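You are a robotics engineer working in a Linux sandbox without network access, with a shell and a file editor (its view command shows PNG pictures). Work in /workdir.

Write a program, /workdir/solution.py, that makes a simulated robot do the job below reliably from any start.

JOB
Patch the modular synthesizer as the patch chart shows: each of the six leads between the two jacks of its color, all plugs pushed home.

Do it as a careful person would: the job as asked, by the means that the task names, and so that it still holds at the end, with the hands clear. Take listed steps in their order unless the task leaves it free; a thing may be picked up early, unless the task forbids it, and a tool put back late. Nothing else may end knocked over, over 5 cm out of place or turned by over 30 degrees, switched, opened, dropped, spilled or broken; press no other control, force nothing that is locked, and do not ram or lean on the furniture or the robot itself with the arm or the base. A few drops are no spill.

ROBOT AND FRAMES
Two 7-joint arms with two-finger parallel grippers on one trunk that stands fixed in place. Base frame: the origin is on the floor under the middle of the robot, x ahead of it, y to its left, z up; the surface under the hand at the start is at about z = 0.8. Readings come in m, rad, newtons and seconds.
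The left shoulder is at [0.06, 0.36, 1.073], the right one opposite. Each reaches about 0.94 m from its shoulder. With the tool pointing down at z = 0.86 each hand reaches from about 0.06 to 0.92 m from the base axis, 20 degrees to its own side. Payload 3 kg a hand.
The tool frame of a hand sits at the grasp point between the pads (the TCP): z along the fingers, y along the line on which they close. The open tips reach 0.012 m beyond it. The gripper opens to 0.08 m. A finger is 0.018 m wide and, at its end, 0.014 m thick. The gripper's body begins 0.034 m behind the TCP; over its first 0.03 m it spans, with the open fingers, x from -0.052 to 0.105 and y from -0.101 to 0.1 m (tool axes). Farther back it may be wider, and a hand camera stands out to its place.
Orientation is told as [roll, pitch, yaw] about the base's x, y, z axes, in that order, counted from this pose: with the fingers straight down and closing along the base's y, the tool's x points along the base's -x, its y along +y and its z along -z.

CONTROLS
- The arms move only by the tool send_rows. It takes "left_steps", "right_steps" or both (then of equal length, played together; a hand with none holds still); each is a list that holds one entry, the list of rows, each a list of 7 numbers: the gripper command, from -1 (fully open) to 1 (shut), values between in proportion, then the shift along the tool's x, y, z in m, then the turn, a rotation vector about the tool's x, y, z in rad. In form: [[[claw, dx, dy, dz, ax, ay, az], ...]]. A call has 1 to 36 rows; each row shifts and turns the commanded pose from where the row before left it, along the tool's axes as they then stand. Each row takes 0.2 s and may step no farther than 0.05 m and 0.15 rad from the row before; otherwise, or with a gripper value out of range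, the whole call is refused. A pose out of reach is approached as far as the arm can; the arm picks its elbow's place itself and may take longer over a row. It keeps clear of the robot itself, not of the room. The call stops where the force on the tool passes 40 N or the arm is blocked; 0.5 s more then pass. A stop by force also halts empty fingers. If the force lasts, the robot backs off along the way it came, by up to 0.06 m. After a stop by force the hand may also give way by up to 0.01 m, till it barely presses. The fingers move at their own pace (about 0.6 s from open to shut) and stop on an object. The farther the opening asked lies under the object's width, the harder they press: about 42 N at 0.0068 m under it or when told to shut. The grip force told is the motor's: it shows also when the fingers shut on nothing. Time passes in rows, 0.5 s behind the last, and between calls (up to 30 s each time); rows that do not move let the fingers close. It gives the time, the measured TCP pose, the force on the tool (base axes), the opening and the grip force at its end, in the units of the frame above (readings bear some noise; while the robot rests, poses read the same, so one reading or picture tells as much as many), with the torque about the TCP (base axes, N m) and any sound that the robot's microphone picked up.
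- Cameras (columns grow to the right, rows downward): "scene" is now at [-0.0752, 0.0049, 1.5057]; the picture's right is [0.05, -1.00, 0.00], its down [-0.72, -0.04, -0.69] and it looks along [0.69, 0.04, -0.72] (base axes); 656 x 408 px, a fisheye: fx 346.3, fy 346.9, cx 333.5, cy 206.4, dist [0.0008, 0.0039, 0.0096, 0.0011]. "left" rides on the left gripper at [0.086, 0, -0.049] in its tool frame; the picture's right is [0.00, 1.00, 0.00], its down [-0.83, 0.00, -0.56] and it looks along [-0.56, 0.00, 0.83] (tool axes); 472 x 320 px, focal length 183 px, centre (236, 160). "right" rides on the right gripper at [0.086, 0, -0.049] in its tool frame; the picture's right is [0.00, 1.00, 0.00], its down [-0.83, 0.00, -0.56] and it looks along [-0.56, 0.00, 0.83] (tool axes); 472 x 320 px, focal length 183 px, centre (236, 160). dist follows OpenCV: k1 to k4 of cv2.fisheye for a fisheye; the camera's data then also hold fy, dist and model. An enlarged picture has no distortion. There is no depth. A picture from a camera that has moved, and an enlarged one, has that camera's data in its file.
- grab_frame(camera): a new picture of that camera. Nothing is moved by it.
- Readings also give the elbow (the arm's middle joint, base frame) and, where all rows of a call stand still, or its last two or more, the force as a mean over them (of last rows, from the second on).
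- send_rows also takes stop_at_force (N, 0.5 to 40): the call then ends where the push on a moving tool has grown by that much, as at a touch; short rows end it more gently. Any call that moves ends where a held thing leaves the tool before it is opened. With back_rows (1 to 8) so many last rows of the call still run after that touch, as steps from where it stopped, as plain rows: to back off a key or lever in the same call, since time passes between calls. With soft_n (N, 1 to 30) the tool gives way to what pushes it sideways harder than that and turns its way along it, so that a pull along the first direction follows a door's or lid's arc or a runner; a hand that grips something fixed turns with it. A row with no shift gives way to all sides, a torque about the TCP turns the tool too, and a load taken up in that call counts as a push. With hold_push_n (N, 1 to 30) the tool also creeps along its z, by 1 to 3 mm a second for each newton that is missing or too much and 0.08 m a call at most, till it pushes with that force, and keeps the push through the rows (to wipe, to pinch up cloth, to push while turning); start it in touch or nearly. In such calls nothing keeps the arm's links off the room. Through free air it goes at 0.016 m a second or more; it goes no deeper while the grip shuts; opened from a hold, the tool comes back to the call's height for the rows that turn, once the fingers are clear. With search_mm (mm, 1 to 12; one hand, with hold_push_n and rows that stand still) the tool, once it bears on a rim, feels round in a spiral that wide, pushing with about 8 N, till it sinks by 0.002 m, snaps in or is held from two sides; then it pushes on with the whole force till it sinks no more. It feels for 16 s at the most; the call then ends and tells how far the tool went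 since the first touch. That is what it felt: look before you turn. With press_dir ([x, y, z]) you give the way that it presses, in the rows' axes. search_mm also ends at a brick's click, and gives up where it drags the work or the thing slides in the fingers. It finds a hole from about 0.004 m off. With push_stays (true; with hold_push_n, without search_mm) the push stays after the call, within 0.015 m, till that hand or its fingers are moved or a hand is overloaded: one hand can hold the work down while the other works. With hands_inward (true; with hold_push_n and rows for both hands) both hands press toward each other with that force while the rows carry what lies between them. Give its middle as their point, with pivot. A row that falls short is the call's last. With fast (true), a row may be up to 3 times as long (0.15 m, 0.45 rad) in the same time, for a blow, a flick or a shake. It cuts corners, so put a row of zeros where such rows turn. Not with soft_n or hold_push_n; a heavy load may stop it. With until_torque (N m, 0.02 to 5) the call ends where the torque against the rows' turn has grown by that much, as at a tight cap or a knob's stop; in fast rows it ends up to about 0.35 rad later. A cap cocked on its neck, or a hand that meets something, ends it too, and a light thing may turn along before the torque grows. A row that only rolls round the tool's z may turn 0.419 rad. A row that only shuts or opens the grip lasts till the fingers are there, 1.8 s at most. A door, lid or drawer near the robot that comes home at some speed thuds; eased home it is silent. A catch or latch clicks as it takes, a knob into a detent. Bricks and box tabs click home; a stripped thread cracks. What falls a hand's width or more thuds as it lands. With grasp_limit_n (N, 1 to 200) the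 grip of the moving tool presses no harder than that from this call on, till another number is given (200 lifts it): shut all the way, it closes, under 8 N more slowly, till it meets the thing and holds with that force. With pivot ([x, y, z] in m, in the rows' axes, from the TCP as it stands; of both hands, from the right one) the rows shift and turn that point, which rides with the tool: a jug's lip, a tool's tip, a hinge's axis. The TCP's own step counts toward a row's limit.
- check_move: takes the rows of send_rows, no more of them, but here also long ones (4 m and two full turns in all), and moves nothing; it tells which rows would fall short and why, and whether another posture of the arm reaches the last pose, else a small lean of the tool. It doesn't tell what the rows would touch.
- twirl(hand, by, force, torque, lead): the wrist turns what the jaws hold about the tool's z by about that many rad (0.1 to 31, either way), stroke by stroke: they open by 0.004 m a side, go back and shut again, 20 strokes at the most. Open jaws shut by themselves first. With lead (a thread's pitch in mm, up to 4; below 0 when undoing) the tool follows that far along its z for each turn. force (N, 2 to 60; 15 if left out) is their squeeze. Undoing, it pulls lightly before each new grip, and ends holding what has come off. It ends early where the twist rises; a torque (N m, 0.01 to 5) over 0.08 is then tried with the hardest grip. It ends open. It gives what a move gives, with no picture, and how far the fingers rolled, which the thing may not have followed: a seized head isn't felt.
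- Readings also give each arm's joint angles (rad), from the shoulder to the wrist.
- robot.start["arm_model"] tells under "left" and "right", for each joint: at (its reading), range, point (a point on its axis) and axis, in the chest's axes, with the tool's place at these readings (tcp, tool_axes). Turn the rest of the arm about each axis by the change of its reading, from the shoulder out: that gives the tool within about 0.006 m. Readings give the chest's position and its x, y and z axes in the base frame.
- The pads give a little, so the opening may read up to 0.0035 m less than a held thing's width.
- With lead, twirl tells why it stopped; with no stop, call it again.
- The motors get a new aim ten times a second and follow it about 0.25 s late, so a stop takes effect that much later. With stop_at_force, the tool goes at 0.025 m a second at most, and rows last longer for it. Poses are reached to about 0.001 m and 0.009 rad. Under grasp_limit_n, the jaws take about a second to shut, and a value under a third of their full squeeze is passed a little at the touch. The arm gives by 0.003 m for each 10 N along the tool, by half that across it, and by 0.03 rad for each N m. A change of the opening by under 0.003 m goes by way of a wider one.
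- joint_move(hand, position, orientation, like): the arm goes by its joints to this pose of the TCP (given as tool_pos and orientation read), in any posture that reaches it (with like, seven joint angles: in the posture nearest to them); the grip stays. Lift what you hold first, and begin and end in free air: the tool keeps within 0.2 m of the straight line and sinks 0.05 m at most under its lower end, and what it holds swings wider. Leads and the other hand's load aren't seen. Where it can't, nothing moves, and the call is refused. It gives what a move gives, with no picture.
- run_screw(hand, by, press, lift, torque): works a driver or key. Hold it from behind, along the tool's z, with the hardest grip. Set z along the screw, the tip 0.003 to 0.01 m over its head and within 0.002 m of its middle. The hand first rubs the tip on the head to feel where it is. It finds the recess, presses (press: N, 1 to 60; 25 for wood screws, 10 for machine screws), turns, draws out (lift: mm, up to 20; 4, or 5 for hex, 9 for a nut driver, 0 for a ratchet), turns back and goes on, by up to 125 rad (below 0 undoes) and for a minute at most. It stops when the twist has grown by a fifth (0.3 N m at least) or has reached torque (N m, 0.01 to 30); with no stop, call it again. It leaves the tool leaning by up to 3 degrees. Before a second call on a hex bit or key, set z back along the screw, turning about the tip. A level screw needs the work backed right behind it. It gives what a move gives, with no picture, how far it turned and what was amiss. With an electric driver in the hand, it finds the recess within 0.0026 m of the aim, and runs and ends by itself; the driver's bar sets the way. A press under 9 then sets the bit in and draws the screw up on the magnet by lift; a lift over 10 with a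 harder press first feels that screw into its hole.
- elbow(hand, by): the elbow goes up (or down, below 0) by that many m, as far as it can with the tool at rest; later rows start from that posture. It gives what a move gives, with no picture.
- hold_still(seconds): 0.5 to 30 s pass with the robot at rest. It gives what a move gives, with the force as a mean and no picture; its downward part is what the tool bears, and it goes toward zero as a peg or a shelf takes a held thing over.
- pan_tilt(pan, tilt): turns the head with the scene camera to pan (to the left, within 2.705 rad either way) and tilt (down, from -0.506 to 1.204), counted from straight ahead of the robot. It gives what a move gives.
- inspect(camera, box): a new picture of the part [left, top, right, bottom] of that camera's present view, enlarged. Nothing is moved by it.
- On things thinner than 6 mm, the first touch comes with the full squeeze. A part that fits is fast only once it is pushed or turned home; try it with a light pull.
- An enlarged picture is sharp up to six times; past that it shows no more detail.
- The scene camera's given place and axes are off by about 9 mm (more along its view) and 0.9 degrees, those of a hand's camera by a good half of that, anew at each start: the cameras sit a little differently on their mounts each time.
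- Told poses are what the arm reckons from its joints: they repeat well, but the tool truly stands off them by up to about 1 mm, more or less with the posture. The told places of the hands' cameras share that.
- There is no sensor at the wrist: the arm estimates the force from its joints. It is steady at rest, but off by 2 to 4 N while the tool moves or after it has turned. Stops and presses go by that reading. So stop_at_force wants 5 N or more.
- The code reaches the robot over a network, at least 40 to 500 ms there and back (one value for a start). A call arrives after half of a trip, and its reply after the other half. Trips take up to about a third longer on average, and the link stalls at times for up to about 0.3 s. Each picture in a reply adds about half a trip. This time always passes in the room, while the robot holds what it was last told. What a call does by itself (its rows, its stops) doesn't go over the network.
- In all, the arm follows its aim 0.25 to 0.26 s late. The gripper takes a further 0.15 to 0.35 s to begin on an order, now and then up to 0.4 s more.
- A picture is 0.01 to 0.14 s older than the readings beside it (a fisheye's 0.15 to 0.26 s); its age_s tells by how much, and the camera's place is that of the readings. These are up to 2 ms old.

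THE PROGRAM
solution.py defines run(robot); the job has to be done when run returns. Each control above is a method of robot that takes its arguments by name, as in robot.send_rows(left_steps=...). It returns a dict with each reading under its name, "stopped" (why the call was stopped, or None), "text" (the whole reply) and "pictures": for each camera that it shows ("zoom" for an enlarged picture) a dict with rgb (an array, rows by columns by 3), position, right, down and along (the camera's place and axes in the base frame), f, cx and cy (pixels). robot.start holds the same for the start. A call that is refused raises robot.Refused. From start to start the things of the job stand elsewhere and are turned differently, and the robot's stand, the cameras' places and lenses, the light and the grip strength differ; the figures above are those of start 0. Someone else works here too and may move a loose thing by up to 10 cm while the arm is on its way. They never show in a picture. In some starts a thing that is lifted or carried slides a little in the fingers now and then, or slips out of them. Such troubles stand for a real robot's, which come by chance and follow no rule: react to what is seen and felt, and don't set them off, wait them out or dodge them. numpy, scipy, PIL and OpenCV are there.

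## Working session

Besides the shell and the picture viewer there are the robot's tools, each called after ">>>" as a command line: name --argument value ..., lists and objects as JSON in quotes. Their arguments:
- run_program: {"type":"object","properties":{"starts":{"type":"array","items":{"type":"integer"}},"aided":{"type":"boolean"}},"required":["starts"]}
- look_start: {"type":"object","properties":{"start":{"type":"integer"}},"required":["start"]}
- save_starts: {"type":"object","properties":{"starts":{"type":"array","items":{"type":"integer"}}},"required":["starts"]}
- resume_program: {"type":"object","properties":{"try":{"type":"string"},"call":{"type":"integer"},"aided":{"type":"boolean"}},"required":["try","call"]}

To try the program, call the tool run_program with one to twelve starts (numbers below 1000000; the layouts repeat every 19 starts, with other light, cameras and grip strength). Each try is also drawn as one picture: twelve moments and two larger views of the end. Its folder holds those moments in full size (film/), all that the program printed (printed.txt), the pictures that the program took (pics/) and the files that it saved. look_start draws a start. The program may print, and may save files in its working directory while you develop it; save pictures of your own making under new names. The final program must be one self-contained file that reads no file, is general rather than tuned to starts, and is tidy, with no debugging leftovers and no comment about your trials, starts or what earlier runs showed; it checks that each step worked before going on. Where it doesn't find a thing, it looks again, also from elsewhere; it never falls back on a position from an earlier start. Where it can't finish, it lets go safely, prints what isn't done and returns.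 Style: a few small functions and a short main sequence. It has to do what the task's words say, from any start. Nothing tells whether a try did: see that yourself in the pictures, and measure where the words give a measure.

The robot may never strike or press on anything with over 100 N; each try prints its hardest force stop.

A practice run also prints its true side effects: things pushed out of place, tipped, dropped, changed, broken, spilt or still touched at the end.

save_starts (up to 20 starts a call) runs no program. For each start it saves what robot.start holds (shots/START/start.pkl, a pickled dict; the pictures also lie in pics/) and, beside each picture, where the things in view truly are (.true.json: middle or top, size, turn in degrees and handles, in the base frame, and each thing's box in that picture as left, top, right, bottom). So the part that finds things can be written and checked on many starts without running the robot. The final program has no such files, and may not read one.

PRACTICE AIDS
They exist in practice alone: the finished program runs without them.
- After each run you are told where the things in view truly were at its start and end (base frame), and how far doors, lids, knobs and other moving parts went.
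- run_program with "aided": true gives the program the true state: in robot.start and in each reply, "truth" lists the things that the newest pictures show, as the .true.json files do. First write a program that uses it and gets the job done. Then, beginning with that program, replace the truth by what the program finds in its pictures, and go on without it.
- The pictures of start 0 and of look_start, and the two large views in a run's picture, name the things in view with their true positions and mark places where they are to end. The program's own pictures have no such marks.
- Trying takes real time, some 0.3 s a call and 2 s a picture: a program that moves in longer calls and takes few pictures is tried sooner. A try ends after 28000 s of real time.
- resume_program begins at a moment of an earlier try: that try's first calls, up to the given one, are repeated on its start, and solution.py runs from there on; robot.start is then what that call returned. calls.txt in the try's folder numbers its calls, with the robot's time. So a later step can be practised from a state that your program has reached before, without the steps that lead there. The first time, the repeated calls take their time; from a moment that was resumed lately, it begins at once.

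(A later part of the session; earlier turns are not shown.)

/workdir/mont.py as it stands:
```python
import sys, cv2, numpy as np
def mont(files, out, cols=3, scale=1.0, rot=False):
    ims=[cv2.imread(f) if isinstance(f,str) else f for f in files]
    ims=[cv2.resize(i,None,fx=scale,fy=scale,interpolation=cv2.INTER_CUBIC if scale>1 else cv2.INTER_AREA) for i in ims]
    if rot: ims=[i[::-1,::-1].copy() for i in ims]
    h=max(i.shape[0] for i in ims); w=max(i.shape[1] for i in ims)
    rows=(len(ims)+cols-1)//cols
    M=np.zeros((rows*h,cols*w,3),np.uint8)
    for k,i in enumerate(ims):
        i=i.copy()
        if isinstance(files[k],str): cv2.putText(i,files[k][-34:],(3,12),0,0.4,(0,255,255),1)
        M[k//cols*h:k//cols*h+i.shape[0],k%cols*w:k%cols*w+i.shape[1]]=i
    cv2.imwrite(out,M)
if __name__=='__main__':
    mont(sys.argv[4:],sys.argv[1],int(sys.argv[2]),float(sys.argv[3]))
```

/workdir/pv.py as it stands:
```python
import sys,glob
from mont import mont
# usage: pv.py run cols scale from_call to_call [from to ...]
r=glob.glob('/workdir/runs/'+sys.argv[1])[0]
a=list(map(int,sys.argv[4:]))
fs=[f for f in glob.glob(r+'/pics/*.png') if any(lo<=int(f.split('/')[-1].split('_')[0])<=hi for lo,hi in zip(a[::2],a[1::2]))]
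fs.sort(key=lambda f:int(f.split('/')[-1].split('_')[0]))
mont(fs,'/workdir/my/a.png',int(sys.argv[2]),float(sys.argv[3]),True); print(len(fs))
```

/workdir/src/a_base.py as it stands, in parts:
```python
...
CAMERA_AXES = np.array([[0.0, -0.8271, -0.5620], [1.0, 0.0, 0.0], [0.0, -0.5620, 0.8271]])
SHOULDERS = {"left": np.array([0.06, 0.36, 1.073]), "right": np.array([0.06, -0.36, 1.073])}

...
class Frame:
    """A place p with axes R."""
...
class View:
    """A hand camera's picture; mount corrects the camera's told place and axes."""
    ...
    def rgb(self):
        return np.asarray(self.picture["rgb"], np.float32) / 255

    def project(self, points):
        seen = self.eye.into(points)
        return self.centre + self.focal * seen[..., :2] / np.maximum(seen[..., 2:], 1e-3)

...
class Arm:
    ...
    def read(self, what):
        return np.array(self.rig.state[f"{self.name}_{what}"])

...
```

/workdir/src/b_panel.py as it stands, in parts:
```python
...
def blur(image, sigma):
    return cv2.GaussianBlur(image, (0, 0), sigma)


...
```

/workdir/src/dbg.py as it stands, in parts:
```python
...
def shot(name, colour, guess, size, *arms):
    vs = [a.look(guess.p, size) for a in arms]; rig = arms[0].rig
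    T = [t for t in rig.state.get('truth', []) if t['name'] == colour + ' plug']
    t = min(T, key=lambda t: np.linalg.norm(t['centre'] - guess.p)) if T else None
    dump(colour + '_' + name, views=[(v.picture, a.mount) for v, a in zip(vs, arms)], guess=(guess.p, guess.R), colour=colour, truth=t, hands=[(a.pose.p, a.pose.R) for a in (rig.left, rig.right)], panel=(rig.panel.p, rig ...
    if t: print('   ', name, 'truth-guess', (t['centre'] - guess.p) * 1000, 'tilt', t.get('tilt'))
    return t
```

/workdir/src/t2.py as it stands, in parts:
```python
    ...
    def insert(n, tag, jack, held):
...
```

```bash
cd /workdir; for s in 0 6 2; do echo START $s; grep -E "=====|heard|SHORT|Error|reach" runs/014_start$s/printed.txt | cut -c1-170; done
```

```text
START 0
===== purple
   SHORT by [ 0.0012 -0.0011 -0.006 ] 121.5 r [ 0.657  -0.3175  0.8757] F [-1.0, -0.2, 0.1] gap 0.0108 41.9 q [-1.2, 0.9, 1.2, 2.2, -2.3, 0.6, 1.6] el [0.23, -0.58, 1.23]
   #89 send_rows ['heard: snap']
   #129 send_rows ['heard: snap']
===== orange
   #185 send_rows ['heard: snap']
   SHORT by [ 0.001  -0.0002 -0.0062] 288.3 r [ 0.6645 -0.2812  0.8784] F [-0.1, -0.7, 0.4] gap 0.0108 41.7 q [-1.8, -1.1, 1.8, 2.0, 1.4, 1.0, -0.7] el [0.21, -0.1, 1.2]
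   #225 send_rows ['the right tool went since the first touch: [0.003, 0.0004, -0.0136]', 'heard: snap', 'stopped in row 3 (right hand): it sank and bears again, or is he
   SHORT by [-0.0465 -0.0018  0.0555] 306.0 r [ 0.6038 -0.2815  0.9096] F [3.6, 0.0, -1.8] gap 0.0168 0.3 q [-1.6, -1.0, 1.7, 2.3, 1.3, 0.9, -0.7] el [0.15, -0.09, 1.24]
===== green
   #282 send_rows ['heard: snap']
   #322 send_rows ['heard: snap']
   SHORT by [-0.0457 -0.0019  0.0561] 419.7 r [ 0.6016 -0.2448  0.9107] F [3.1, -0.2, -3.2] gap 0.0165 0.1 q [-1.5, -1.1, 1.7, 2.2, 1.4, 1.1, -0.6] el [0.13, -0.07, 1.2]
   #337 send_rows ['heard: pop']
===== yellow
   SHORT by [ 0.0004  0.0005 -0.0066] 476.3 r [ 0.6555 -0.1341  0.8766] F [0.8, -0.1, 1.0] gap 0.0105 41.6 q [-1.4, -1.4, 1.9, 2.1, 2.1, 0.6, -0.7] el [0.09, -0.04, 1.09]
   SHORT by [ 0.0008  0.     -0.0192] 495.6 r [ 0.6541 -0.1358  0.8751] F [1.0, 0.2, 3.0] gap 0.0105 42.1 q [-1.4, -1.4, 1.9, 2.1, 2.1, 0.5, -0.7] el [0.09, -0.03, 1.09]
   SHORT by [-0.0003 -0.0002 -0.0064] 539.4 r [ 0.6231 -0.097   0.8793] F [-0.9, -0.3, 1.0] gap 0.0108 42.2 q [-1.5, -1.1, 1.9, 2.0, 1.3, 0.9, -0.3] el [0.13, -0.07, 1.2]
   SHORT by [-0.0026 -0.0003 -0.0156] 558.5 r [ 0.6252 -0.0972  0.8744] F [3.5, -3.6, 39.1] gap 0.0108 42.0 q [-1.5, -1.1, 1.9, 2.0, 1.3, 0.9, -0.3] el [0.13, -0.07, 1.2]
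   #422 send_rows ['heard: thud, thud']
   SHORT by [ 0.0026 -0.0018  0.0174] 568.0 r [ 0.5626 -0.0967  0.904 ] F [1.6, -1.3, -0.8] gap 0.0168 0.1 q [-1.3, -1.0, 1.8, 2.2, 1.2, 0.9, -0.3] el [0.07, -0.08, 1.23]
===== red
   SHORT by [ 0.0012  0.0001 -0.0064] 627.0 r [ 0.6156 -0.1715  0.8732] F [-0.2, -1.1, -0.8] gap 0.0108 41.9 q [-1.3, -1.4, 1.9, 2.3, 2.2, 0.6, -0.8] el [0.06, -0.04, 1.1
   SHORT by [-0.0002 -0.0002 -0.0197] 646.1 r [ 0.6155 -0.1707  0.8724] F [-0.9, 1.0, 2.1] gap 0.0108 41.9 q [-1.3, -1.4, 1.9, 2.2, 2.2, 0.6, -0.8] el [0.06, -0.03, 1.1]
   SHORT by [ 0.0015  0.0006 -0.0065] 689.7 r [ 0.6614 -0.097   0.8805] F [2.9, 0.0, -0.3] gap 0.0105 41.9 q [-1.7, -1.1, 1.9, 1.9, 1.3, 1.0, -0.3] el [0.16, -0.07, 1.19]
   SHORT by [-0.0023  0.0003 -0.015 ] 709.0 r [ 0.6637 -0.098   0.875 ] F [2.9, -2.4, 36.5] gap 0.0108 41.5 q [-1.7, -1.1, 1.9, 1.9, 1.3, 0.9, -0.3] el [0.17, -0.07, 1.19
   #521 hold_still ['heard: thud, thud']
   SHORT by [ 0.0022 -0.0006  0.0176] 718.2 r [ 0.6015 -0.0987  0.9044] F [0.7, 0.0, -0.3] gap 0.0168 0.1 q [-1.4, -1.0, 1.8, 2.1, 1.2, 0.9, -0.3] el [0.11, -0.07, 1.22]
START 6
===== purple
   #58 send_rows ['left hand out of reach, approached as far as the arm can: row 12 (row 12: the arm is stretched; short by 0.019 m and 0.0 rad)']
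   SHORT by [-0.0627 -0.1239  0.0324] 85.9 l [0.7619 0.0424 1.0971] F [-2.3, 1.0, -3.2] gap 0.0109 29.1 q [0.4, 1.0, 0.2, 0.5, -0.2, 1.7, -1.1] el [0.34, 0.23, 1.18]
   SHORT by [ 0.0448  0.2235 -0.1283] 85.9 r [ 0.5289 -0.4202  1.0778] F [2.6, -1.8, 0.5] gap 0.0601 0.1 q [-0.2, -0.1, 0.0, 2.2, 0.1, 1.3, -0.2] el [0.1, -0.37, 1.4]
   SHORT by [ 0.0009 -0.0012 -0.0073] 122.9 r [ 0.7085 -0.5013  0.8735] F [-1.0, -0.8, 2.7] gap 0.0109 29.0 q [-0.3, 0.6, -0.1, 2.1, -0.9, -0.5, 0.6] el [0.3, -0.44, 1.28
   #89 send_rows ['heard: snap']
   #129 send_rows ['heard: snap']
===== orange
   #185 send_rows ['heard: snap']
   #225 send_rows ['heard: snap']
   SHORT by [-0.0141  0.0006  0.0176] 300.1 r [ 0.6175 -0.4703  0.947 ] F [-0.8, 1.2, -1.4] gap 0.0166 0.1 q [-1.6, 0.8, 1.4, 2.2, -1.1, 0.9, 0.4] el [0.14, -0.6, 1.28]
===== green
   SHORT by [ 0.0009 -0.0002 -0.0084] 352.2 r [ 0.6668 -0.4669  0.8752] F [-1.1, -0.6, 0.9] gap 0.0109 28.3 q [-1.3, 0.9, 1.0, 2.1, -2.3, 0.3, 1.4] el [0.19, -0.61, 1.23]
   SHORT by [-0.0005 -0.0004 -0.0082] 413.4 r [ 0.7134 -0.4279  0.8771] F [1.0, -0.1, 1.1] gap 0.0109 29.0 q [-1.1, 0.9, 1.1, 1.9, -1.1, 0.8, 0.5] el [0.25, -0.57, 1.23]
   #323 send_rows ['heard: snap']
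   SHORT by [-0.0281 -0.0004  0.0316] 433.7 r [ 0.6295 -0.4322  0.9303] F [4.2, 0.1, -1.4] gap 0.0169 0.0 q [-1.4, 0.7, 1.3, 2.2, -1.0, 0.7, 0.5] el [0.18, -0.56, 1.31]
   #338 send_rows ['heard: pop']
===== yellow
   #339 send_rows ['heard: thud']
   #349 send_rows ['left hand out of reach, approached as far as the arm can: row 8 (row 8: the arm is stretched; short by 0.008 m and 0.0 rad)']
   SHORT by [-0.097  -0.1397  0.1285] 455.9 l [0.7962 0.0582 1.001 ] F [-1.0, 0.7, -1.7] gap 0.0109 28.8 q [0.3, 1.1, 0.2, 0.5, -0.2, 1.5, -1.2] el [0.36, 0.24, 1.14]
   SHORT by [-0.0125  0.2229 -0.129 ] 455.9 r [ 0.5862 -0.4196  1.0785] F [1.6, -0.2, 0.7] gap 0.0595 0.1 q [-1.4, 1.1, 1.8, 1.9, -0.9, 1.7, 0.5] el [0.18, -0.62, 1.23]
   SHORT by [ 0.0069  0.012  -0.0108] 461.8 r [ 0.7351 -0.162   0.8268] F [-3.4, 0.4, 0.1] gap 0.0595 0.0 q [-0.8, 1.3, 1.2, 1.9, -2.2, 0.9, 1.4] el [0.34, -0.52, 1.12]
   SHORT by [ 0.0295  0.0016 -0.0034] 465.6 r [ 0.7585 -0.1508  0.8294] F [-1.4, 0.3, 0.0] gap 0.0595 0.1 q [-0.7, 1.3, 1.2, 1.8, -2.2, 0.9, 1.4] el [0.35, -0.5, 1.12]
AssertionError
START 2
===== purple
   SHORT by [ 0.001  -0.0004  0.0005] 87.6 l [0.659  0.3274 0.8123] F [-2.3, -1.4, 2.1] gap 0.0176 0.0 q [-0.1, 0.6, 0.1, 2.0, -0.1, 0.6, -1.4] el [0.3, 0.37, 1.3]
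   #88 send_rows ['heard: snap']
   #92 send_rows ["right hand out of reach, approached as far as the arm can: row 4 (row 4: the arm would meet the robot's body; short by 0.014 m and 0.0 rad)"]
   SHORT by [-0.011  -0.0035  0.0034] 139.0 r [ 0.4631 -0.2935  0.9148] F [0.0, -0.4, 0.0] gap 0.0167 0.2 q [-1.8, 0.9, 1.7, 2.9, -2.3, 0.9, 1.8] el [0.09, -0.61, 1.27]
   #97 send_rows ["right hand out of reach, approached as far as the arm can: row 3 (row 3: the arm would meet the robot's body; short by 0.012 m and 0.105 rad)"]
   SHORT by [-0.0624 -0.0658 -0.0042] 143.7 l [ 0.54   -0.1105  0.9391] F [0.6, 1.9, 0.7] gap 0.0106 36.0 q [0.1, 0.5, 0.6, 1.9, 1.1, 0.6, -1.9] el [0.27, 0.29, 1.31]
   SHORT by [-0.0411  0.0001  0.0808] 143.7 r [ 0.4511 -0.2932  0.9385] F [-0.7, 0.1, 0.3] gap 0.0238 0.1 q [-2.0, 0.6, 2.0, 2.8, -1.8, 0.4, 1.6] el [0.06, -0.52, 1.36]
AssertionError
```

```bash
cd /workdir && python3 pv.py 014_start0 6 0.66 148 180 268 300 388 425
```

```text
30
```

View /workdir/my/a.png

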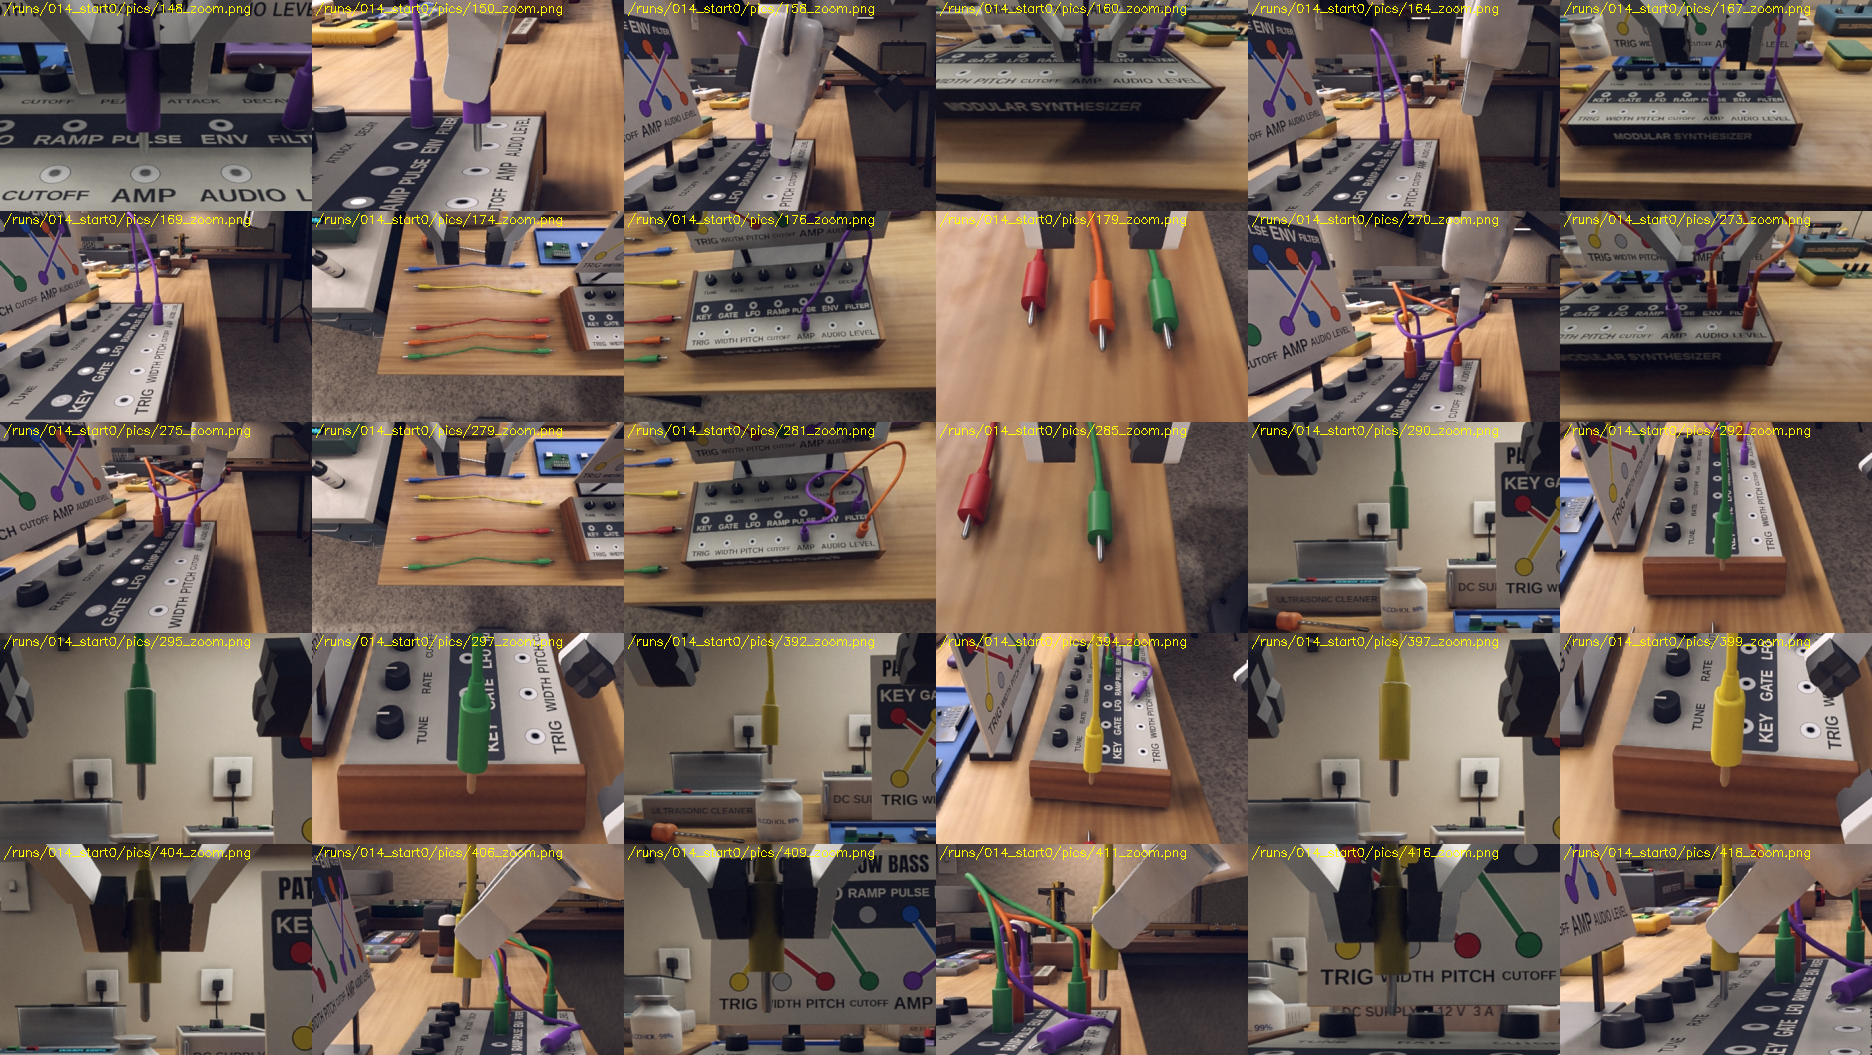

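```bash
cd /workdir && grep -h -E "hang0|hang1| held|before" runs/013_start[02]/printed.txt runs/014_start[06]/printed.txt | sed 's/truth-guess//' | paste - - - | cut -c1-200; grep -h "^panel\|resid" runs/01[34]*/printed.txt | grep -v score | cut -c1-220; grep -h "left the tool\|slid" runs/01[34]*/printed.txt | head;  grep -h "table truth" runs/01[34]*/printed.txt | sort | uniq -c; python3 pv.py 013_start0 4 0.8 73 97
```

```text
    hang0  [-1.1758  0.4905  4.4693] tilt 2	    hang1  [ 1.  1. -1.] tilt 2	    held  [ 6.0858 -0.2308 -0.6032] tilt 3
    hang0  [6.8242 0.4905 5.4693] tilt 3	    hang1  [-1.  1.  0.] tilt 3	    held  [ 7.8039 -0.4363  0.0008] tilt 3
    hang0  [-0.1758  1.4905  5.4693] tilt 2	    hang1  [ 2.  2. -1.] tilt 2	    held  [ 7.7934 -0.6824  1.2985] tilt 3
    hang0  [4.8242 0.4905 6.4693] tilt 3	    hang1  [ 0.  0. -1.] tilt 3	    held  [ 6.5847 -0.2824  1.1966] tilt 3
   #348 send_rows ['the right tool went since the first touch: [0.0026, 0.0014, -0.0134]', 'heard: snap', 'stopped in row 3 (right hand): it sank and bears again, or is held from two sides; the comman
    held  [7.3498 0.2663 0.5886] tilt 3	    hang0  [-0.3111 -0.248   3.4862] tilt 2	    hang1  [ 1.  0. -1.] tilt 2
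    held  [ 5.9002 -2.1465  0.4987] tilt 3	    hang0  [12.6889  3.752   4.4862] tilt 4	    hang1  [-1.  0. -1.] tilt 3
    held  [ 8.4399 -2.6053  3.1279] tilt 4	    hang0  [3.6889 2.752  3.4862] tilt 2	    hang1  [ 1.  1. -1.] tilt 2
    held  [ 6.7049 -2.6948 -0.0012] tilt 3	    hang0  [8.6889 4.752  6.4862] tilt 3	    hang1  [0. 0. 0.] tilt 3
    held  [ 6.0226 -1.9983  0.1027] tilt 3	    hang0  [10.6889  7.752   3.4862] tilt 4	    hang1  [0. 0. 0.] tilt 4
    held  [ 7.3603 -2.4839  2.4106] tilt 3	    hang0  [7.958  0.4208 5.5457] tilt 3	    hang1  [0. 0. 0.] tilt 3
    held  [ 5.1867  0.0053 -2.5064] tilt 3	    before  [-0.2371  0.0675 -0.5545] tilt 3	   #88 send_rows ['the right tool went since the first touch: [0.0004, -0.0006, -0.0081]', 'stopped in row 3 (ri
    hang0  [-1.042  -1.5792  4.5457] tilt 2	    hang1  [ 1.  0. -1.] tilt 2	    held  [ 3.186  -0.1676 -0.7065] tilt 3
    before  [0.9869 0.1362 0.4865] tilt 3	   #225 send_rows ['the right tool went since the first touch: [0.003, 0.0004, -0.0136]', 'heard: snap', 'stopped in row 3 (right hand): it sank and bears aga
    hang1  [ 1.  1. -1.] tilt 3	    held  [ 4.8151 -0.1585 -1.9947] tilt 3	    before  [-1.19   -0.293   0.3975] tilt 3
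    hang0  [2.958  1.4208 4.5457] tilt 4	    hang1  [-1. -1.  0.] tilt 3	    held  [ 4.6597 -0.1952 -3.3185] tilt 3
    before  [-1.0977  0.1881  0.7998] tilt 3	    hang0  [ 0.958  -4.5792  9.5457] tilt 3	    hang1  [ 1.  1. -2.] tilt 3
    held  [4.7043 0.0241 0.5016] tilt 3	    before  [-0.2969 -0.4653 -0.1   ] tilt 3	    hang0  [ 61.2056 109.511  -68.4817] tilt 4
    hang1  [ 0. 14. -3.] tilt 3	    held  [ 3.5275  0.2766 -1.0906] tilt 3	    before  [-0.3937  0.5854  0.0077] tilt 3
   #88 send_rows ['the right tool went since the first touch: [-0.0005, -0.0012, -0.011]', 'stopped in row 3 (right hand): it sank and bears again, or is held from two sides; the commanded pose is now
    held  [ 3.1989  0.9123 -2.0024] tilt 3	    before  [-0.3065  0.5771  0.9157] tilt 3	    hang0  [-2.7944  1.511   4.5183] tilt 2
    hang1  [ 2.  2. -1.] tilt 2	    held  [ 3.0871  0.5842 -1.7065] tilt 3	    before  [0.0086 0.956  0.0129] tilt 3
   #322 send_rows ['the right tool went since the first touch: [-0.0024, -0.0005, -0.0096]', 'stopped in row 3 (right hand): it sank and bears again, or is held from two sides; the commanded pose is n
    held  [ 25.179  -46.3638 -12.0826] tilt 71	    held = seen(R, shot('held', n, R.pose @ held, 0.07, R, L), held)	    p = arm.pose.into(t['centre']); p[1] = 0; assert np.linalg.norm(p - held.p) < 0.
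panel [ 0.6456 -0.2079  0.8415] 0.022061476732036192 mounts [ 3.984  -2.0205 -1.223  -2.3907  0.2119 -3.8556] [-5.0449 -3.2176 -1.7035 -6.6574  5.2683  3.9404]
  resid [(14, 0.3), (14, 0.54), (14, 0.33), (14, 0.61), (14, 0.46), (8, 0.46), (14, 0.11), (14, 0.87), (14, 0.48), (7, 0.99), (14, 0.74), (8, 0.46), (14, 0.3)]
panel [ 0.5811 -0.1671  0.8405] -0.091552965134557 mounts [ -0.1602   1.8856  -3.1911  -3.8792  -2.653  -10.5983] [ 4.9351 -2.0968 -1.3214 -3.8067 -0.4699  1.0829]
  resid [(14, 0.25), (14, 0.36), (14, 0.61), (14, 0.48), (14, 0.81), (11, 0.36), (14, 0.07), (14, 0.76), (14, 0.36), (7, 0.19), (14, 1.74), (9, 0.32), (14, 0.32)]
panel [ 0.6915 -0.392   0.8397] 0.040938644418618234 mounts [  2.8499   4.4732   0.2876  -3.09    -1.2343 -10.9207] [-0.0989 -0.0441  3.3161 -7.0264 11.9835  0.7681]
  resid [(14, 0.17), (14, 0.21), (14, 0.47), (14, 0.05), (14, 0.57), (8, 0.28), (14, 0.14), (14, 0.81), (14, 0.3), (7, 0.59), (14, 0.54), (9, 0.35), (14, 0.61)]
panel [ 0.6456 -0.2078  0.8415] 0.020844898720086633 mounts [ 4.2238 -2.2365 -1.2939 -3.0212  0.0706 -2.434 ] [-4.5558 -3.4385 -1.5555 -7.5031  3.5335  4.7861]
  resid [(14, 0.52), (14, 0.55), (14, 0.3), (14, 0.67), (14, 0.37), (8, 0.32), (14, 0.06), (14, 0.66), (14, 0.48), (7, 0.89), (14, 0.79), (8, 0.29), (14, 0.28)]
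panel [ 0.5811 -0.1672  0.8405] -0.09124776186191849 mounts [ -0.0752   2.1378  -3.0225  -3.13    -3.1754 -11.7053] [ 4.2577 -1.808  -1.2624 -2.2355  1.2771  0.8651]
  resid [(14, 0.31), (14, 0.34), (14, 0.62), (14, 0.47), (14, 0.69), (11, 0.13), (14, 0.17), (14, 0.82), (14, 0.23), (7, 0.19), (14, 1.4), (9, 0.26), (14, 0.42)]
panel [ 0.6916 -0.3921  0.8395] 0.039952019235947114 mounts [ 2.6444  4.2422  0.4999 -3.7119 -0.6455 -8.9404] [-0.5833 -0.1526  3.5657 -6.7181 12.8213  1.8317]
  resid [(14, 0.07), (14, 0.06), (14, 0.53), (14, 0.31), (14, 0.57), (8, 0.07), (14, 0.23), (14, 0.81), (14, 0.3), (7, 0.58), (14, 0.52), (9, 0.21), (14, 0.44)]
   #92 send_rows ['heard: thud', 'stopped in row 8 (left hand): the held thing left the tool; the commanded pose is now the measured one']
     25     table truth-guess [0. 0. 0.] tilt 90
2
```

View /workdir/my/a.png

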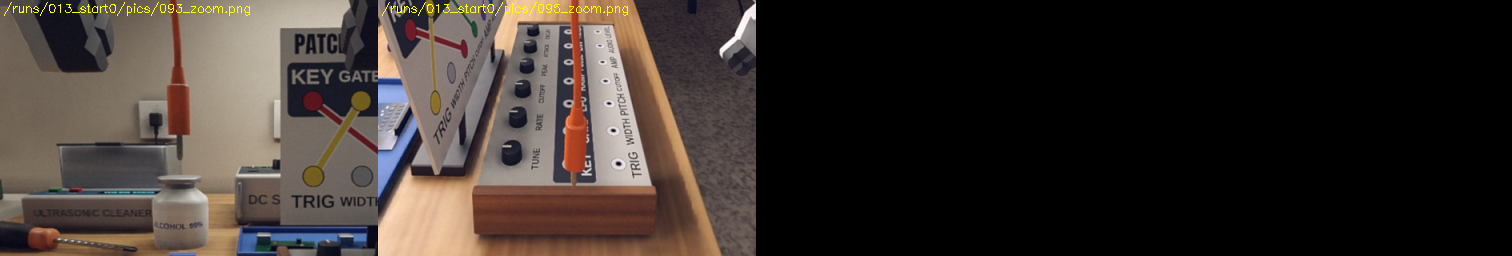

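```bash
cd /workdir && for r in runs/01[234]*; do echo $r $(stat -c %y $r/solution.py | cut -c12-19) $(ls -t --time-style=full-iso -l $r/pics | sed -n '2p;$p' | cut -c40-62) $(stat -c %y $r/film.png | cut -c12-19); done; stat -c '%y %n' src/c_survey.py pv.py; ls runs/01[34]*/*.pkl | sed 's/.*_//' | sort | uniq -c
```

```text
runs/012_start0 03:47:09 -01 00:00:00.000000000 -01 00:00:00.000000000 00:00:00
runs/013_start0 03:53:25 -01 00:00:00.000000000 -01 00:00:00.000000000 00:00:00
runs/013_start2 03:53:26 -01 00:00:00.000000000 -01 00:00:00.000000000 00:00:00
runs/013_start6 03:53:26 -01 00:00:00.000000000 -01 00:00:00.000000000 00:00:00
runs/014_start0 04:14:48 -01 00:00:00.000000000 -01 00:00:00.000000000 00:00:00
runs/014_start2 04:14:48 -01 00:00:00.000000000 -01 00:00:00.000000000 00:00:00
runs/014_start6 04:14:48 -01 00:00:00.000000000 -01 00:00:00.000000000 00:00:00
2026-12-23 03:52:56.031436249 +0000 src/c_survey.py
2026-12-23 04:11:35.727385964 +0000 pv.py
     23 after.pkl
     23 back.pkl
      9 before.pkl
      6 chart.pkl
     24 front.pkl
     23 handed.pkl
     25 hang0.pkl
     25 hang1.pkl
     25 held.pkl
     23 offer.pkl
     25 over.pkl
     29 panel.pkl
     24 seated.pkl
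      6 survey.pkl
     25 table.pkl
```

```bash
cd /workdir && cat > data.py <<'E'
import glob, pickle, importlib, sys, types
import numpy as np, cv2
np.set_printoptions(precision=2, suppress=True, linewidth=200)
def build(*parts):
    m = types.ModuleType('m'); exec(compile(''.join(open('/workdir/src/%s.py' % p).read() for p in parts), 'm', 'exec'), m.__dict__); return m
def load(m, pat):
    out = []
    for f in sorted(glob.glob('/workdir/runs/' + pat)):
        d = pickle.load(open(f, 'rb')); d['file'] = f[14:-4]
        if 'views' in d: d['views'] = [m.View(*v) for v in d['views']]
        if 'view' in d: d['view'] = m.View(*d['view'])
        for k in ('guess', 'panel'):
            if k in d: d[k] = m.Frame(*d[k])
        if 'hands' in d: d['hands'] = [m.Frame(*h) for h in d['hands']]
        out.append(d)
    return out
E
cat > my/col.py <<'E'
import sys; sys.path.insert(0,'/workdir')
from data import *
m=build('a_base','b_panel')
import collections
S=collections.defaultdict(list)
for stage in 'table hang0 hang1 held front seated offer handed back'.split():
    for d in load(m,'01[34]*/*_%s.pkl'%stage):
        c=np.array(d['truth']['centre'])
        if np.linalg.norm(c-d['guess'].p)>0.02: continue
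        for i,v in enumerate(d['views']):
            if stage in('held','front','back') and i==1: continue
            s={'held':0.007,'front':0.007,'offer':-0.01}.get(stage,0.0)
            if stage=='offer' and i==1: s=-0.002
            uv=v.project(c+d['guess'].z*s).round().astype(int)
            if not(3<uv[0]<468 and 3<uv[1]<316): continue
            S[d['colour'],stage,i].append(np.median(v.rgb[uv[1]-3:uv[1]+4,uv[0]-3:uv[0]+4].reshape(-1,3),0))
for k in sorted(S):
    a=np.array(S[k],np.float32); h=cv2.cvtColor(a[None],cv2.COLOR_RGB2HSV)[0]; h[:,0]=(h[:,0]+40)%360-40
    print(k,len(a),'H',h[:,0].min().round(),h[:,0].max().round(),'S',h[:,1].min().round(2),h[:,1].max().round(2),'V',h[:,2].min().round(2),h[:,2].max().round(2))
for d in load(m,'013*/*orange_table.pkl')+load(m,'013*/*yellow_table.pkl'):
    h=cv2.cvtColor(d['views'][0].rgb,cv2.COLOR_RGB2HSV)[:100].reshape(-1,3); print(np.percentile(h,[5,50,95],axis=0).T.ravel())
E
python3 my/col.py
```

```text
('green', 'back', 0) 5 H 1.0 275.0 S 0.46 0.71 V 0.1 0.29
('green', 'front', 0) 5 H 184.0 202.0 S 0.53 0.7 V 0.1 0.12
('green', 'handed', 0) 5 H 157.0 187.0 S 0.56 0.67 V 0.11 0.18
('green', 'handed', 1) 5 H 147.0 191.0 S 0.48 0.6 V 0.12 0.24
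('green', 'hang0', 0) 5 H 146.0 157.0 S 0.56 0.62 V 0.18 0.22
('green', 'hang0', 1) 5 H 129.0 139.0 S 0.48 0.51 V 0.22 0.35
('green', 'hang1', 0) 5 H 145.0 159.0 S 0.54 0.59 V 0.19 0.22
('green', 'hang1', 1) 5 H 130.0 140.0 S 0.49 0.55 V 0.22 0.34
('green', 'held', 0) 5 H 169.0 208.0 S 0.53 0.63 V 0.11 0.14
('green', 'offer', 0) 5 H 162.0 180.0 S 0.54 0.64 V 0.13 0.15
('green', 'offer', 1) 5 H 180.0 198.0 S 0.28 0.52 V 0.13 0.19
('green', 'seated', 0) 3 H 149.0 154.0 S 0.6 0.62 V 0.19 0.22
('green', 'seated', 1) 3 H 139.0 270.0 S 0.47 0.64 V 0.29 0.42
('green', 'table', 0) 5 H 135.0 140.0 S 0.52 0.56 V 0.42 0.5
('orange', 'back', 0) 3 H -38.0 -3.0 S 0.57 0.61 V 0.13 0.24
('orange', 'front', 0) 5 H -23.0 -3.0 S 0.59 0.62 V 0.15 0.25
('orange', 'handed', 0) 3 H -15.0 10.0 S 0.61 0.73 V 0.2 0.37
('orange', 'handed', 1) 3 H 4.0 11.0 S 0.64 0.71 V 0.38 0.56
('orange', 'hang0', 0) 5 H 6.0 10.0 S 0.66 0.73 V 0.35 0.44
('orange', 'hang0', 1) 5 H 9.0 14.0 S 0.76 0.8 V 0.44 0.68
('orange', 'hang1', 0) 5 H 6.0 10.0 S 0.65 0.73 V 0.33 0.44
('orange', 'hang1', 1) 5 H 9.0 14.0 S 0.77 0.81 V 0.45 0.64
('orange', 'held', 0) 5 H -18.0 -5.0 S 0.61 0.64 V 0.17 0.25
('orange', 'offer', 0) 3 H -6.0 0.0 S 0.58 0.6 V 0.2 0.25
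('orange', 'offer', 1) 4 H -22.0 -2.0 S 0.41 0.57 V 0.17 0.34
('orange', 'seated', 0) 4 H 6.0 10.0 S 0.66 0.74 V 0.3 0.37
('orange', 'seated', 1) 4 H 11.0 14.0 S 0.72 0.72 V 0.44 0.61
('orange', 'table', 0) 5 H 16.0 18.0 S 0.73 0.77 V 0.64 0.84
('purple', 'back', 0) 5 H 0.0 273.0 S 0.64 0.65 V 0.2 0.26
('purple', 'front', 0) 6 H 253.0 265.0 S 0.63 0.65 V 0.16 0.2
('purple', 'handed', 0) 5 H 259.0 271.0 S 0.64 0.68 V 0.18 0.39
('purple', 'handed', 1) 5 H 270.0 275.0 S 0.59 0.64 V 0.25 0.4
('purple', 'hang0', 0) 4 H 269.0 272.0 S 0.59 0.63 V 0.31 0.34
('purple', 'hang0', 1) 4 H 278.0 286.0 S 0.59 0.6 V 0.41 0.5
('purple', 'hang1', 0) 6 H 268.0 274.0 S 0.62 0.63 V 0.27 0.34
('purple', 'hang1', 1) 6 H 278.0 286.0 S 0.59 0.61 V 0.35 0.49
('purple', 'held', 0) 6 H 264.0 280.0 S 0.61 0.65 V 0.16 0.21
('purple', 'offer', 0) 5 H 259.0 265.0 S 0.63 0.67 V 0.22 0.25
('purple', 'offer', 1) 5 H 259.0 264.0 S 0.49 0.59 V 0.17 0.33
('purple', 'seated', 0) 5 H 264.0 270.0 S 0.62 0.66 V 0.25 0.34
('purple', 'seated', 1) 5 H 267.0 273.0 S 0.57 0.63 V 0.29 0.51
('purple', 'table', 0) 6 H 273.0 278.0 S 0.53 0.61 V 0.51 0.75
('red', 'back', 0) 4 H -30.0 -17.0 S 0.67 0.71 V 0.16 0.25
('red', 'front', 0) 4 H -30.0 306.0 S 0.63 0.69 V 0.12 0.18
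('red', 'handed', 0) 4 H -23.0 -19.0 S 0.7 0.74 V 0.18 0.22
('red', 'handed', 1) 4 H -15.0 -10.0 S 0.69 0.73 V 0.29 0.38
('red', 'hang0', 0) 4 H -16.0 -9.0 S 0.71 0.75 V 0.24 0.34
('red', 'hang0', 1) 4 H -7.0 -4.0 S 0.75 0.77 V 0.38 0.57
('red', 'hang1', 0) 4 H -17.0 -11.0 S 0.69 0.73 V 0.24 0.32
('red', 'hang1', 1) 4 H -8.0 -4.0 S 0.75 0.77 V 0.35 0.53
('red', 'held', 0) 4 H -27.0 308.0 S 0.64 0.71 V 0.1 0.18
('red', 'offer', 0) 4 H -30.0 -22.0 S 0.65 0.69 V 0.16 0.2
('red', 'offer', 1) 4 H -39.0 319.0 S 0.39 0.51 V 0.16 0.23
('red', 'seated', 0) 2 H -13.0 1.0 S 0.66 0.72 V 0.27 0.38
('red', 'seated', 1) 2 H -7.0 -7.0 S 0.66 0.68 V 0.42 0.45
('red', 'table', 0) 4 H -4.0 -3.0 S 0.68 0.72 V 0.58 0.69
('yellow', 'back', 0) 4 H 37.0 41.0 S 0.56 0.65 V 0.24 0.34
('yellow', 'front', 0) 3 H 32.0 45.0 S 0.46 0.52 V 0.18 0.22
('yellow', 'handed', 0) 4 H 40.0 42.0 S 0.46 0.62 V 0.18 0.28
('yellow', 'handed', 1) 4 H 36.0 42.0 S 0.62 0.7 V 0.31 0.47
('yellow', 'hang0', 0) 3 H 40.0 46.0 S 0.42 0.7 V 0.34 0.56
('yellow', 'hang0', 1) 3 H 44.0 46.0 S 0.76 0.78 V 0.62 0.68
('yellow', 'hang1', 0) 5 H 36.0 45.0 S 0.68 0.69 V 0.31 0.4
('yellow', 'hang1', 1) 5 H 29.0 251.0 S 0.31 0.79 V 0.14 0.65
('yellow', 'held', 0) 3 H 36.0 41.0 S 0.53 0.59 V 0.22 0.25
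('yellow', 'offer', 0) 4 H 40.0 48.0 S 0.51 0.59 V 0.22 0.28
('yellow', 'offer', 1) 4 H 10.0 37.0 S 0.16 0.32 V 0.15 0.22
('yellow', 'seated', 0) 2 H 41.0 47.0 S 0.7 0.73 V 0.33 0.4
('yellow', 'seated', 1) 2 H 44.0 46.0 S 0.68 0.7 V 0.51 0.58
('yellow', 'table', 0) 5 H 49.0 51.0 S 0.68 0.74 V 0.67 0.87
[22.   26.92 28.89  0.33  0.48  0.55  0.53  0.64  0.73]
[20.   27.34 31.14  0.29  0.45  0.52  0.43  0.66  0.76]
[ 18.37  24.23 277.5    0.32   0.49   0.53   0.22   0.46   0.53]
[ 20.57  25.59 223.71   0.3    0.5    0.57   0.35   0.62   0.7 ]
[ 20.53  27.1  220.54   0.23   0.45   0.53   0.4    0.62   0.72]
[ 18.95  24.37 226.05   0.27   0.48   0.57   0.24   0.51   0.59]
```

```bash
cd /workdir && cat > my/col2.py <<'E'
import sys; sys.path.insert(0,'/workdir')
from data import *
m=build('a_base','b_panel')
for d in load(m,'01[34]*/*orange_held.pkl')+load(m,'01[34]*/*orange_offer.pkl'):
    v=d['views'][0 if 'held' in d['file'] else 1]
    a=m.blur(v.rgb,2).reshape(-1,3); o=np.argsort(a.sum(1)); print(d['file'],(a[o[:300]].mean(0)*255).round(),(np.percentile(a,0.2,axis=0)*255).round())
for s in range(19):
    d=pickle.load(open(f'shots/{s}/start.pkl','rb')); r=[]
    for c in ('left','right'):
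        a=m.blur(d['pictures'][c]['rgb'].astype(np.float32),1).reshape(-1,3); o=np.argsort(a.sum(1)); r.append(a[o[:100]].mean(0).round())
    print(s,r)
E
python3 my/col2.py
```

```text
013_start0/0089_orange_held [ 8.  6. 21.] [ 9.  7. 21.]
013_start2/0089_orange_held [15.  9. 23.] [16.  9. 23.]
013_start6/0089_orange_held [10.  7. 23.] [10.  7. 23.]
014_start0/0171_orange_held [10.  8. 24.] [12.  8. 24.]
014_start6/0171_orange_held [ 8.  7. 23.] [ 8.  7. 23.]
013_start0/0113_orange_offer [ 5.  7. 26.] [ 5.  8. 25.]
013_start2/0113_orange_offer [ 4.  9. 29.] [ 4.  9. 28.]
013_start6/0114_orange_offer [ 4.  7. 26.] [ 4.  7. 25.]
014_start0/0199_orange_offer [ 5.  8. 27.] [ 5.  8. 26.]
014_start6/0199_orange_offer [ 4.  7. 25.] [ 4.  7. 25.]
0 [array([ 5.,  8., 26.], dtype=float32), array([ 5.,  7., 20.], dtype=float32)]
1 [array([ 5.,  6., 21.], dtype=float32), array([ 5.,  7., 21.], dtype=float32)]
2 [array([ 9., 13., 33.], dtype=float32), array([ 8., 11., 26.], dtype=float32)]
3 [array([ 4.,  6., 22.], dtype=float32), array([ 7., 10., 25.], dtype=float32)]
4 [array([ 5.,  7., 22.], dtype=float32), array([ 5.,  6., 19.], dtype=float32)]
5 [array([ 4.,  7., 21.], dtype=float32), array([ 7.,  9., 25.], dtype=float32)]
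6 [array([ 5.,  7., 24.], dtype=float32), array([ 6., 10., 27.], dtype=float32)]
7 [array([ 8., 10., 25.], dtype=float32), array([ 6.,  7., 21.], dtype=float32)]
8 [array([ 6., 10., 28.], dtype=float32), array([ 6.,  9., 25.], dtype=float32)]
9 [array([ 4.,  6., 20.], dtype=float32), array([ 8., 11., 28.], dtype=float32)]
10 [array([ 4.,  6., 23.], dtype=float32), array([ 8., 11., 27.], dtype=float32)]
11 [array([ 4.,  7., 22.], dtype=float32), array([ 6.,  9., 25.], dtype=float32)]
12 [array([ 5.,  9., 26.], dtype=float32), array([ 7.,  8., 20.], dtype=float32)]
13 [array([ 4.,  6., 18.], dtype=float32), array([ 6.,  9., 24.], dtype=float32)]
14 [array([ 7.,  9., 26.], dtype=float32), array([ 7.,  9., 24.], dtype=float32)]
15 [array([ 6.,  9., 23.], dtype=float32), array([ 6.,  9., 23.], dtype=float32)]
16 [array([ 3.,  6., 23.], dtype=float32), array([ 6.,  9., 25.], dtype=float32)]
17 [array([ 3.,  5., 17.], dtype=float32), array([ 6.,  9., 26.], dtype=float32)]
18 [array([ 4.,  6., 23.], dtype=float32), array([ 5.,  9., 26.], dtype=float32)]
```

```bash
cd /workdir && python3 - <<'E'
s=open('src/a_base.py').read()
s=s.replace('''        return np.asarray(self.picture["rgb"], np.float32) / 255
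''','''        return np.clip((np.asarray(self.picture["rgb"], np.float32) - BLACK_LEVEL) / (255 - BLACK_LEVEL), 0, 1)
''').replace("SHOULDERS = {","BLACK_LEVEL = np.array([6, 8, 23], np.float32)\nSHOULDERS = {")
open('src/a_base.py','w').write(s)
s=open('my/col.py').read()
s=s.replace("S[d['colour'],stage,i]","S[d['colour'],'table' if stage=='table' else 'dark' if stage in('held','front','offer') else 'mid']").replace("seated offer handed back","offer handed")
s=s.replace("'H',h[:,0].min().round(),h[:,0].max().round(),'S',h[:,1].min().round(2),h[:,1].max().round(2),'V',h[:,2].min().round(2),h[:,2].max().round(2)","*np.percentile(h,[3,20,80,97],axis=0).T")
open('my/col.py','w').write(s)
E
python3 my/col.py
```

```text
('green', 'dark') 20 [110.62 115.21 127.93 136.03] [0.38 0.57 0.74 0.8 ] [0.05 0.08 0.12 0.16]
('green', 'mid') 30 [107.7  110.32 122.79 126.93] [0.58 0.62 0.7  0.77] [0.08 0.15 0.23 0.33]
('green', 'table') 5 [123.72 124.12 126.43 127.73] [0.55 0.56 0.58 0.59] [0.41 0.42 0.48 0.48]
('orange', 'dark') 17 [10.9  11.58 14.85 16.21] [0.7  0.87 0.94 0.99] [0.14 0.16 0.23 0.28]
('orange', 'mid') 26 [13.13 16.04 18.11 18.53] [0.86 0.89 0.96 0.98] [0.21 0.35 0.56 0.64]
('orange', 'table') 5 [20.15 20.2  21.18 21.3 ] [0.84 0.84 0.89 0.9 ] [0.64 0.67 0.79 0.83]
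('purple', 'dark') 22 [272.13 278.68 290.81 318.3 ] [0.48 0.57 0.67 0.69] [0.08 0.09 0.15 0.22]
('purple', 'mid') 30 [275.59 280.35 290.16 297.82] [0.59 0.6  0.65 0.71] [0.14 0.22 0.39 0.45]
('purple', 'table') 6 [275.43 275.65 280.07 280.65] [0.54 0.56 0.58 0.62] [0.47 0.49 0.66 0.71]
('red', 'dark') 16 [-4.85  1.15  3.55  4.76] [0.52 0.68 0.93 0.97] [0.09 0.14 0.18 0.2 ]
('red', 'mid') 24 [0.81 1.88 4.28 4.98] [0.8  0.84 0.89 0.94] [0.18 0.22 0.48 0.53]
('red', 'table') 4 [2.36 2.76 3.52 3.69] [0.76 0.76 0.78 0.81] [0.57 0.58 0.66 0.68]
('yellow', 'dark') 14 [37.15 41.3  48.45 49.71] [0.59 0.79 0.94 1.  ] [0.13 0.18 0.21 0.25]
('yellow', 'mid') 24 [32.59 41.27 46.32 47.45] [0.47 0.88 0.94 0.98] [0.14 0.28 0.6  0.67]
('yellow', 'table') 5 [49.67 49.92 50.61 51.68] [0.77 0.77 0.84 0.85] [0.66 0.69 0.82 0.86]
[26.93 30.7  32.41  0.39  0.58  0.68  0.52  0.63  0.73]
[26.84 31.14 34.09  0.35  0.55  0.65  0.41  0.65  0.75]
[26.91 30.24 32.75  0.46  0.65  0.74  0.19  0.45  0.51]
[ 26.47  29.7  220.34   0.36   0.61   0.7    0.32   0.61   0.69]
[ 26.85  31.17 219.3    0.29   0.55   0.65   0.38   0.61   0.71]
[ 27.01  29.79 220.7    0.36   0.62   0.72   0.2    0.5    0.58]
```

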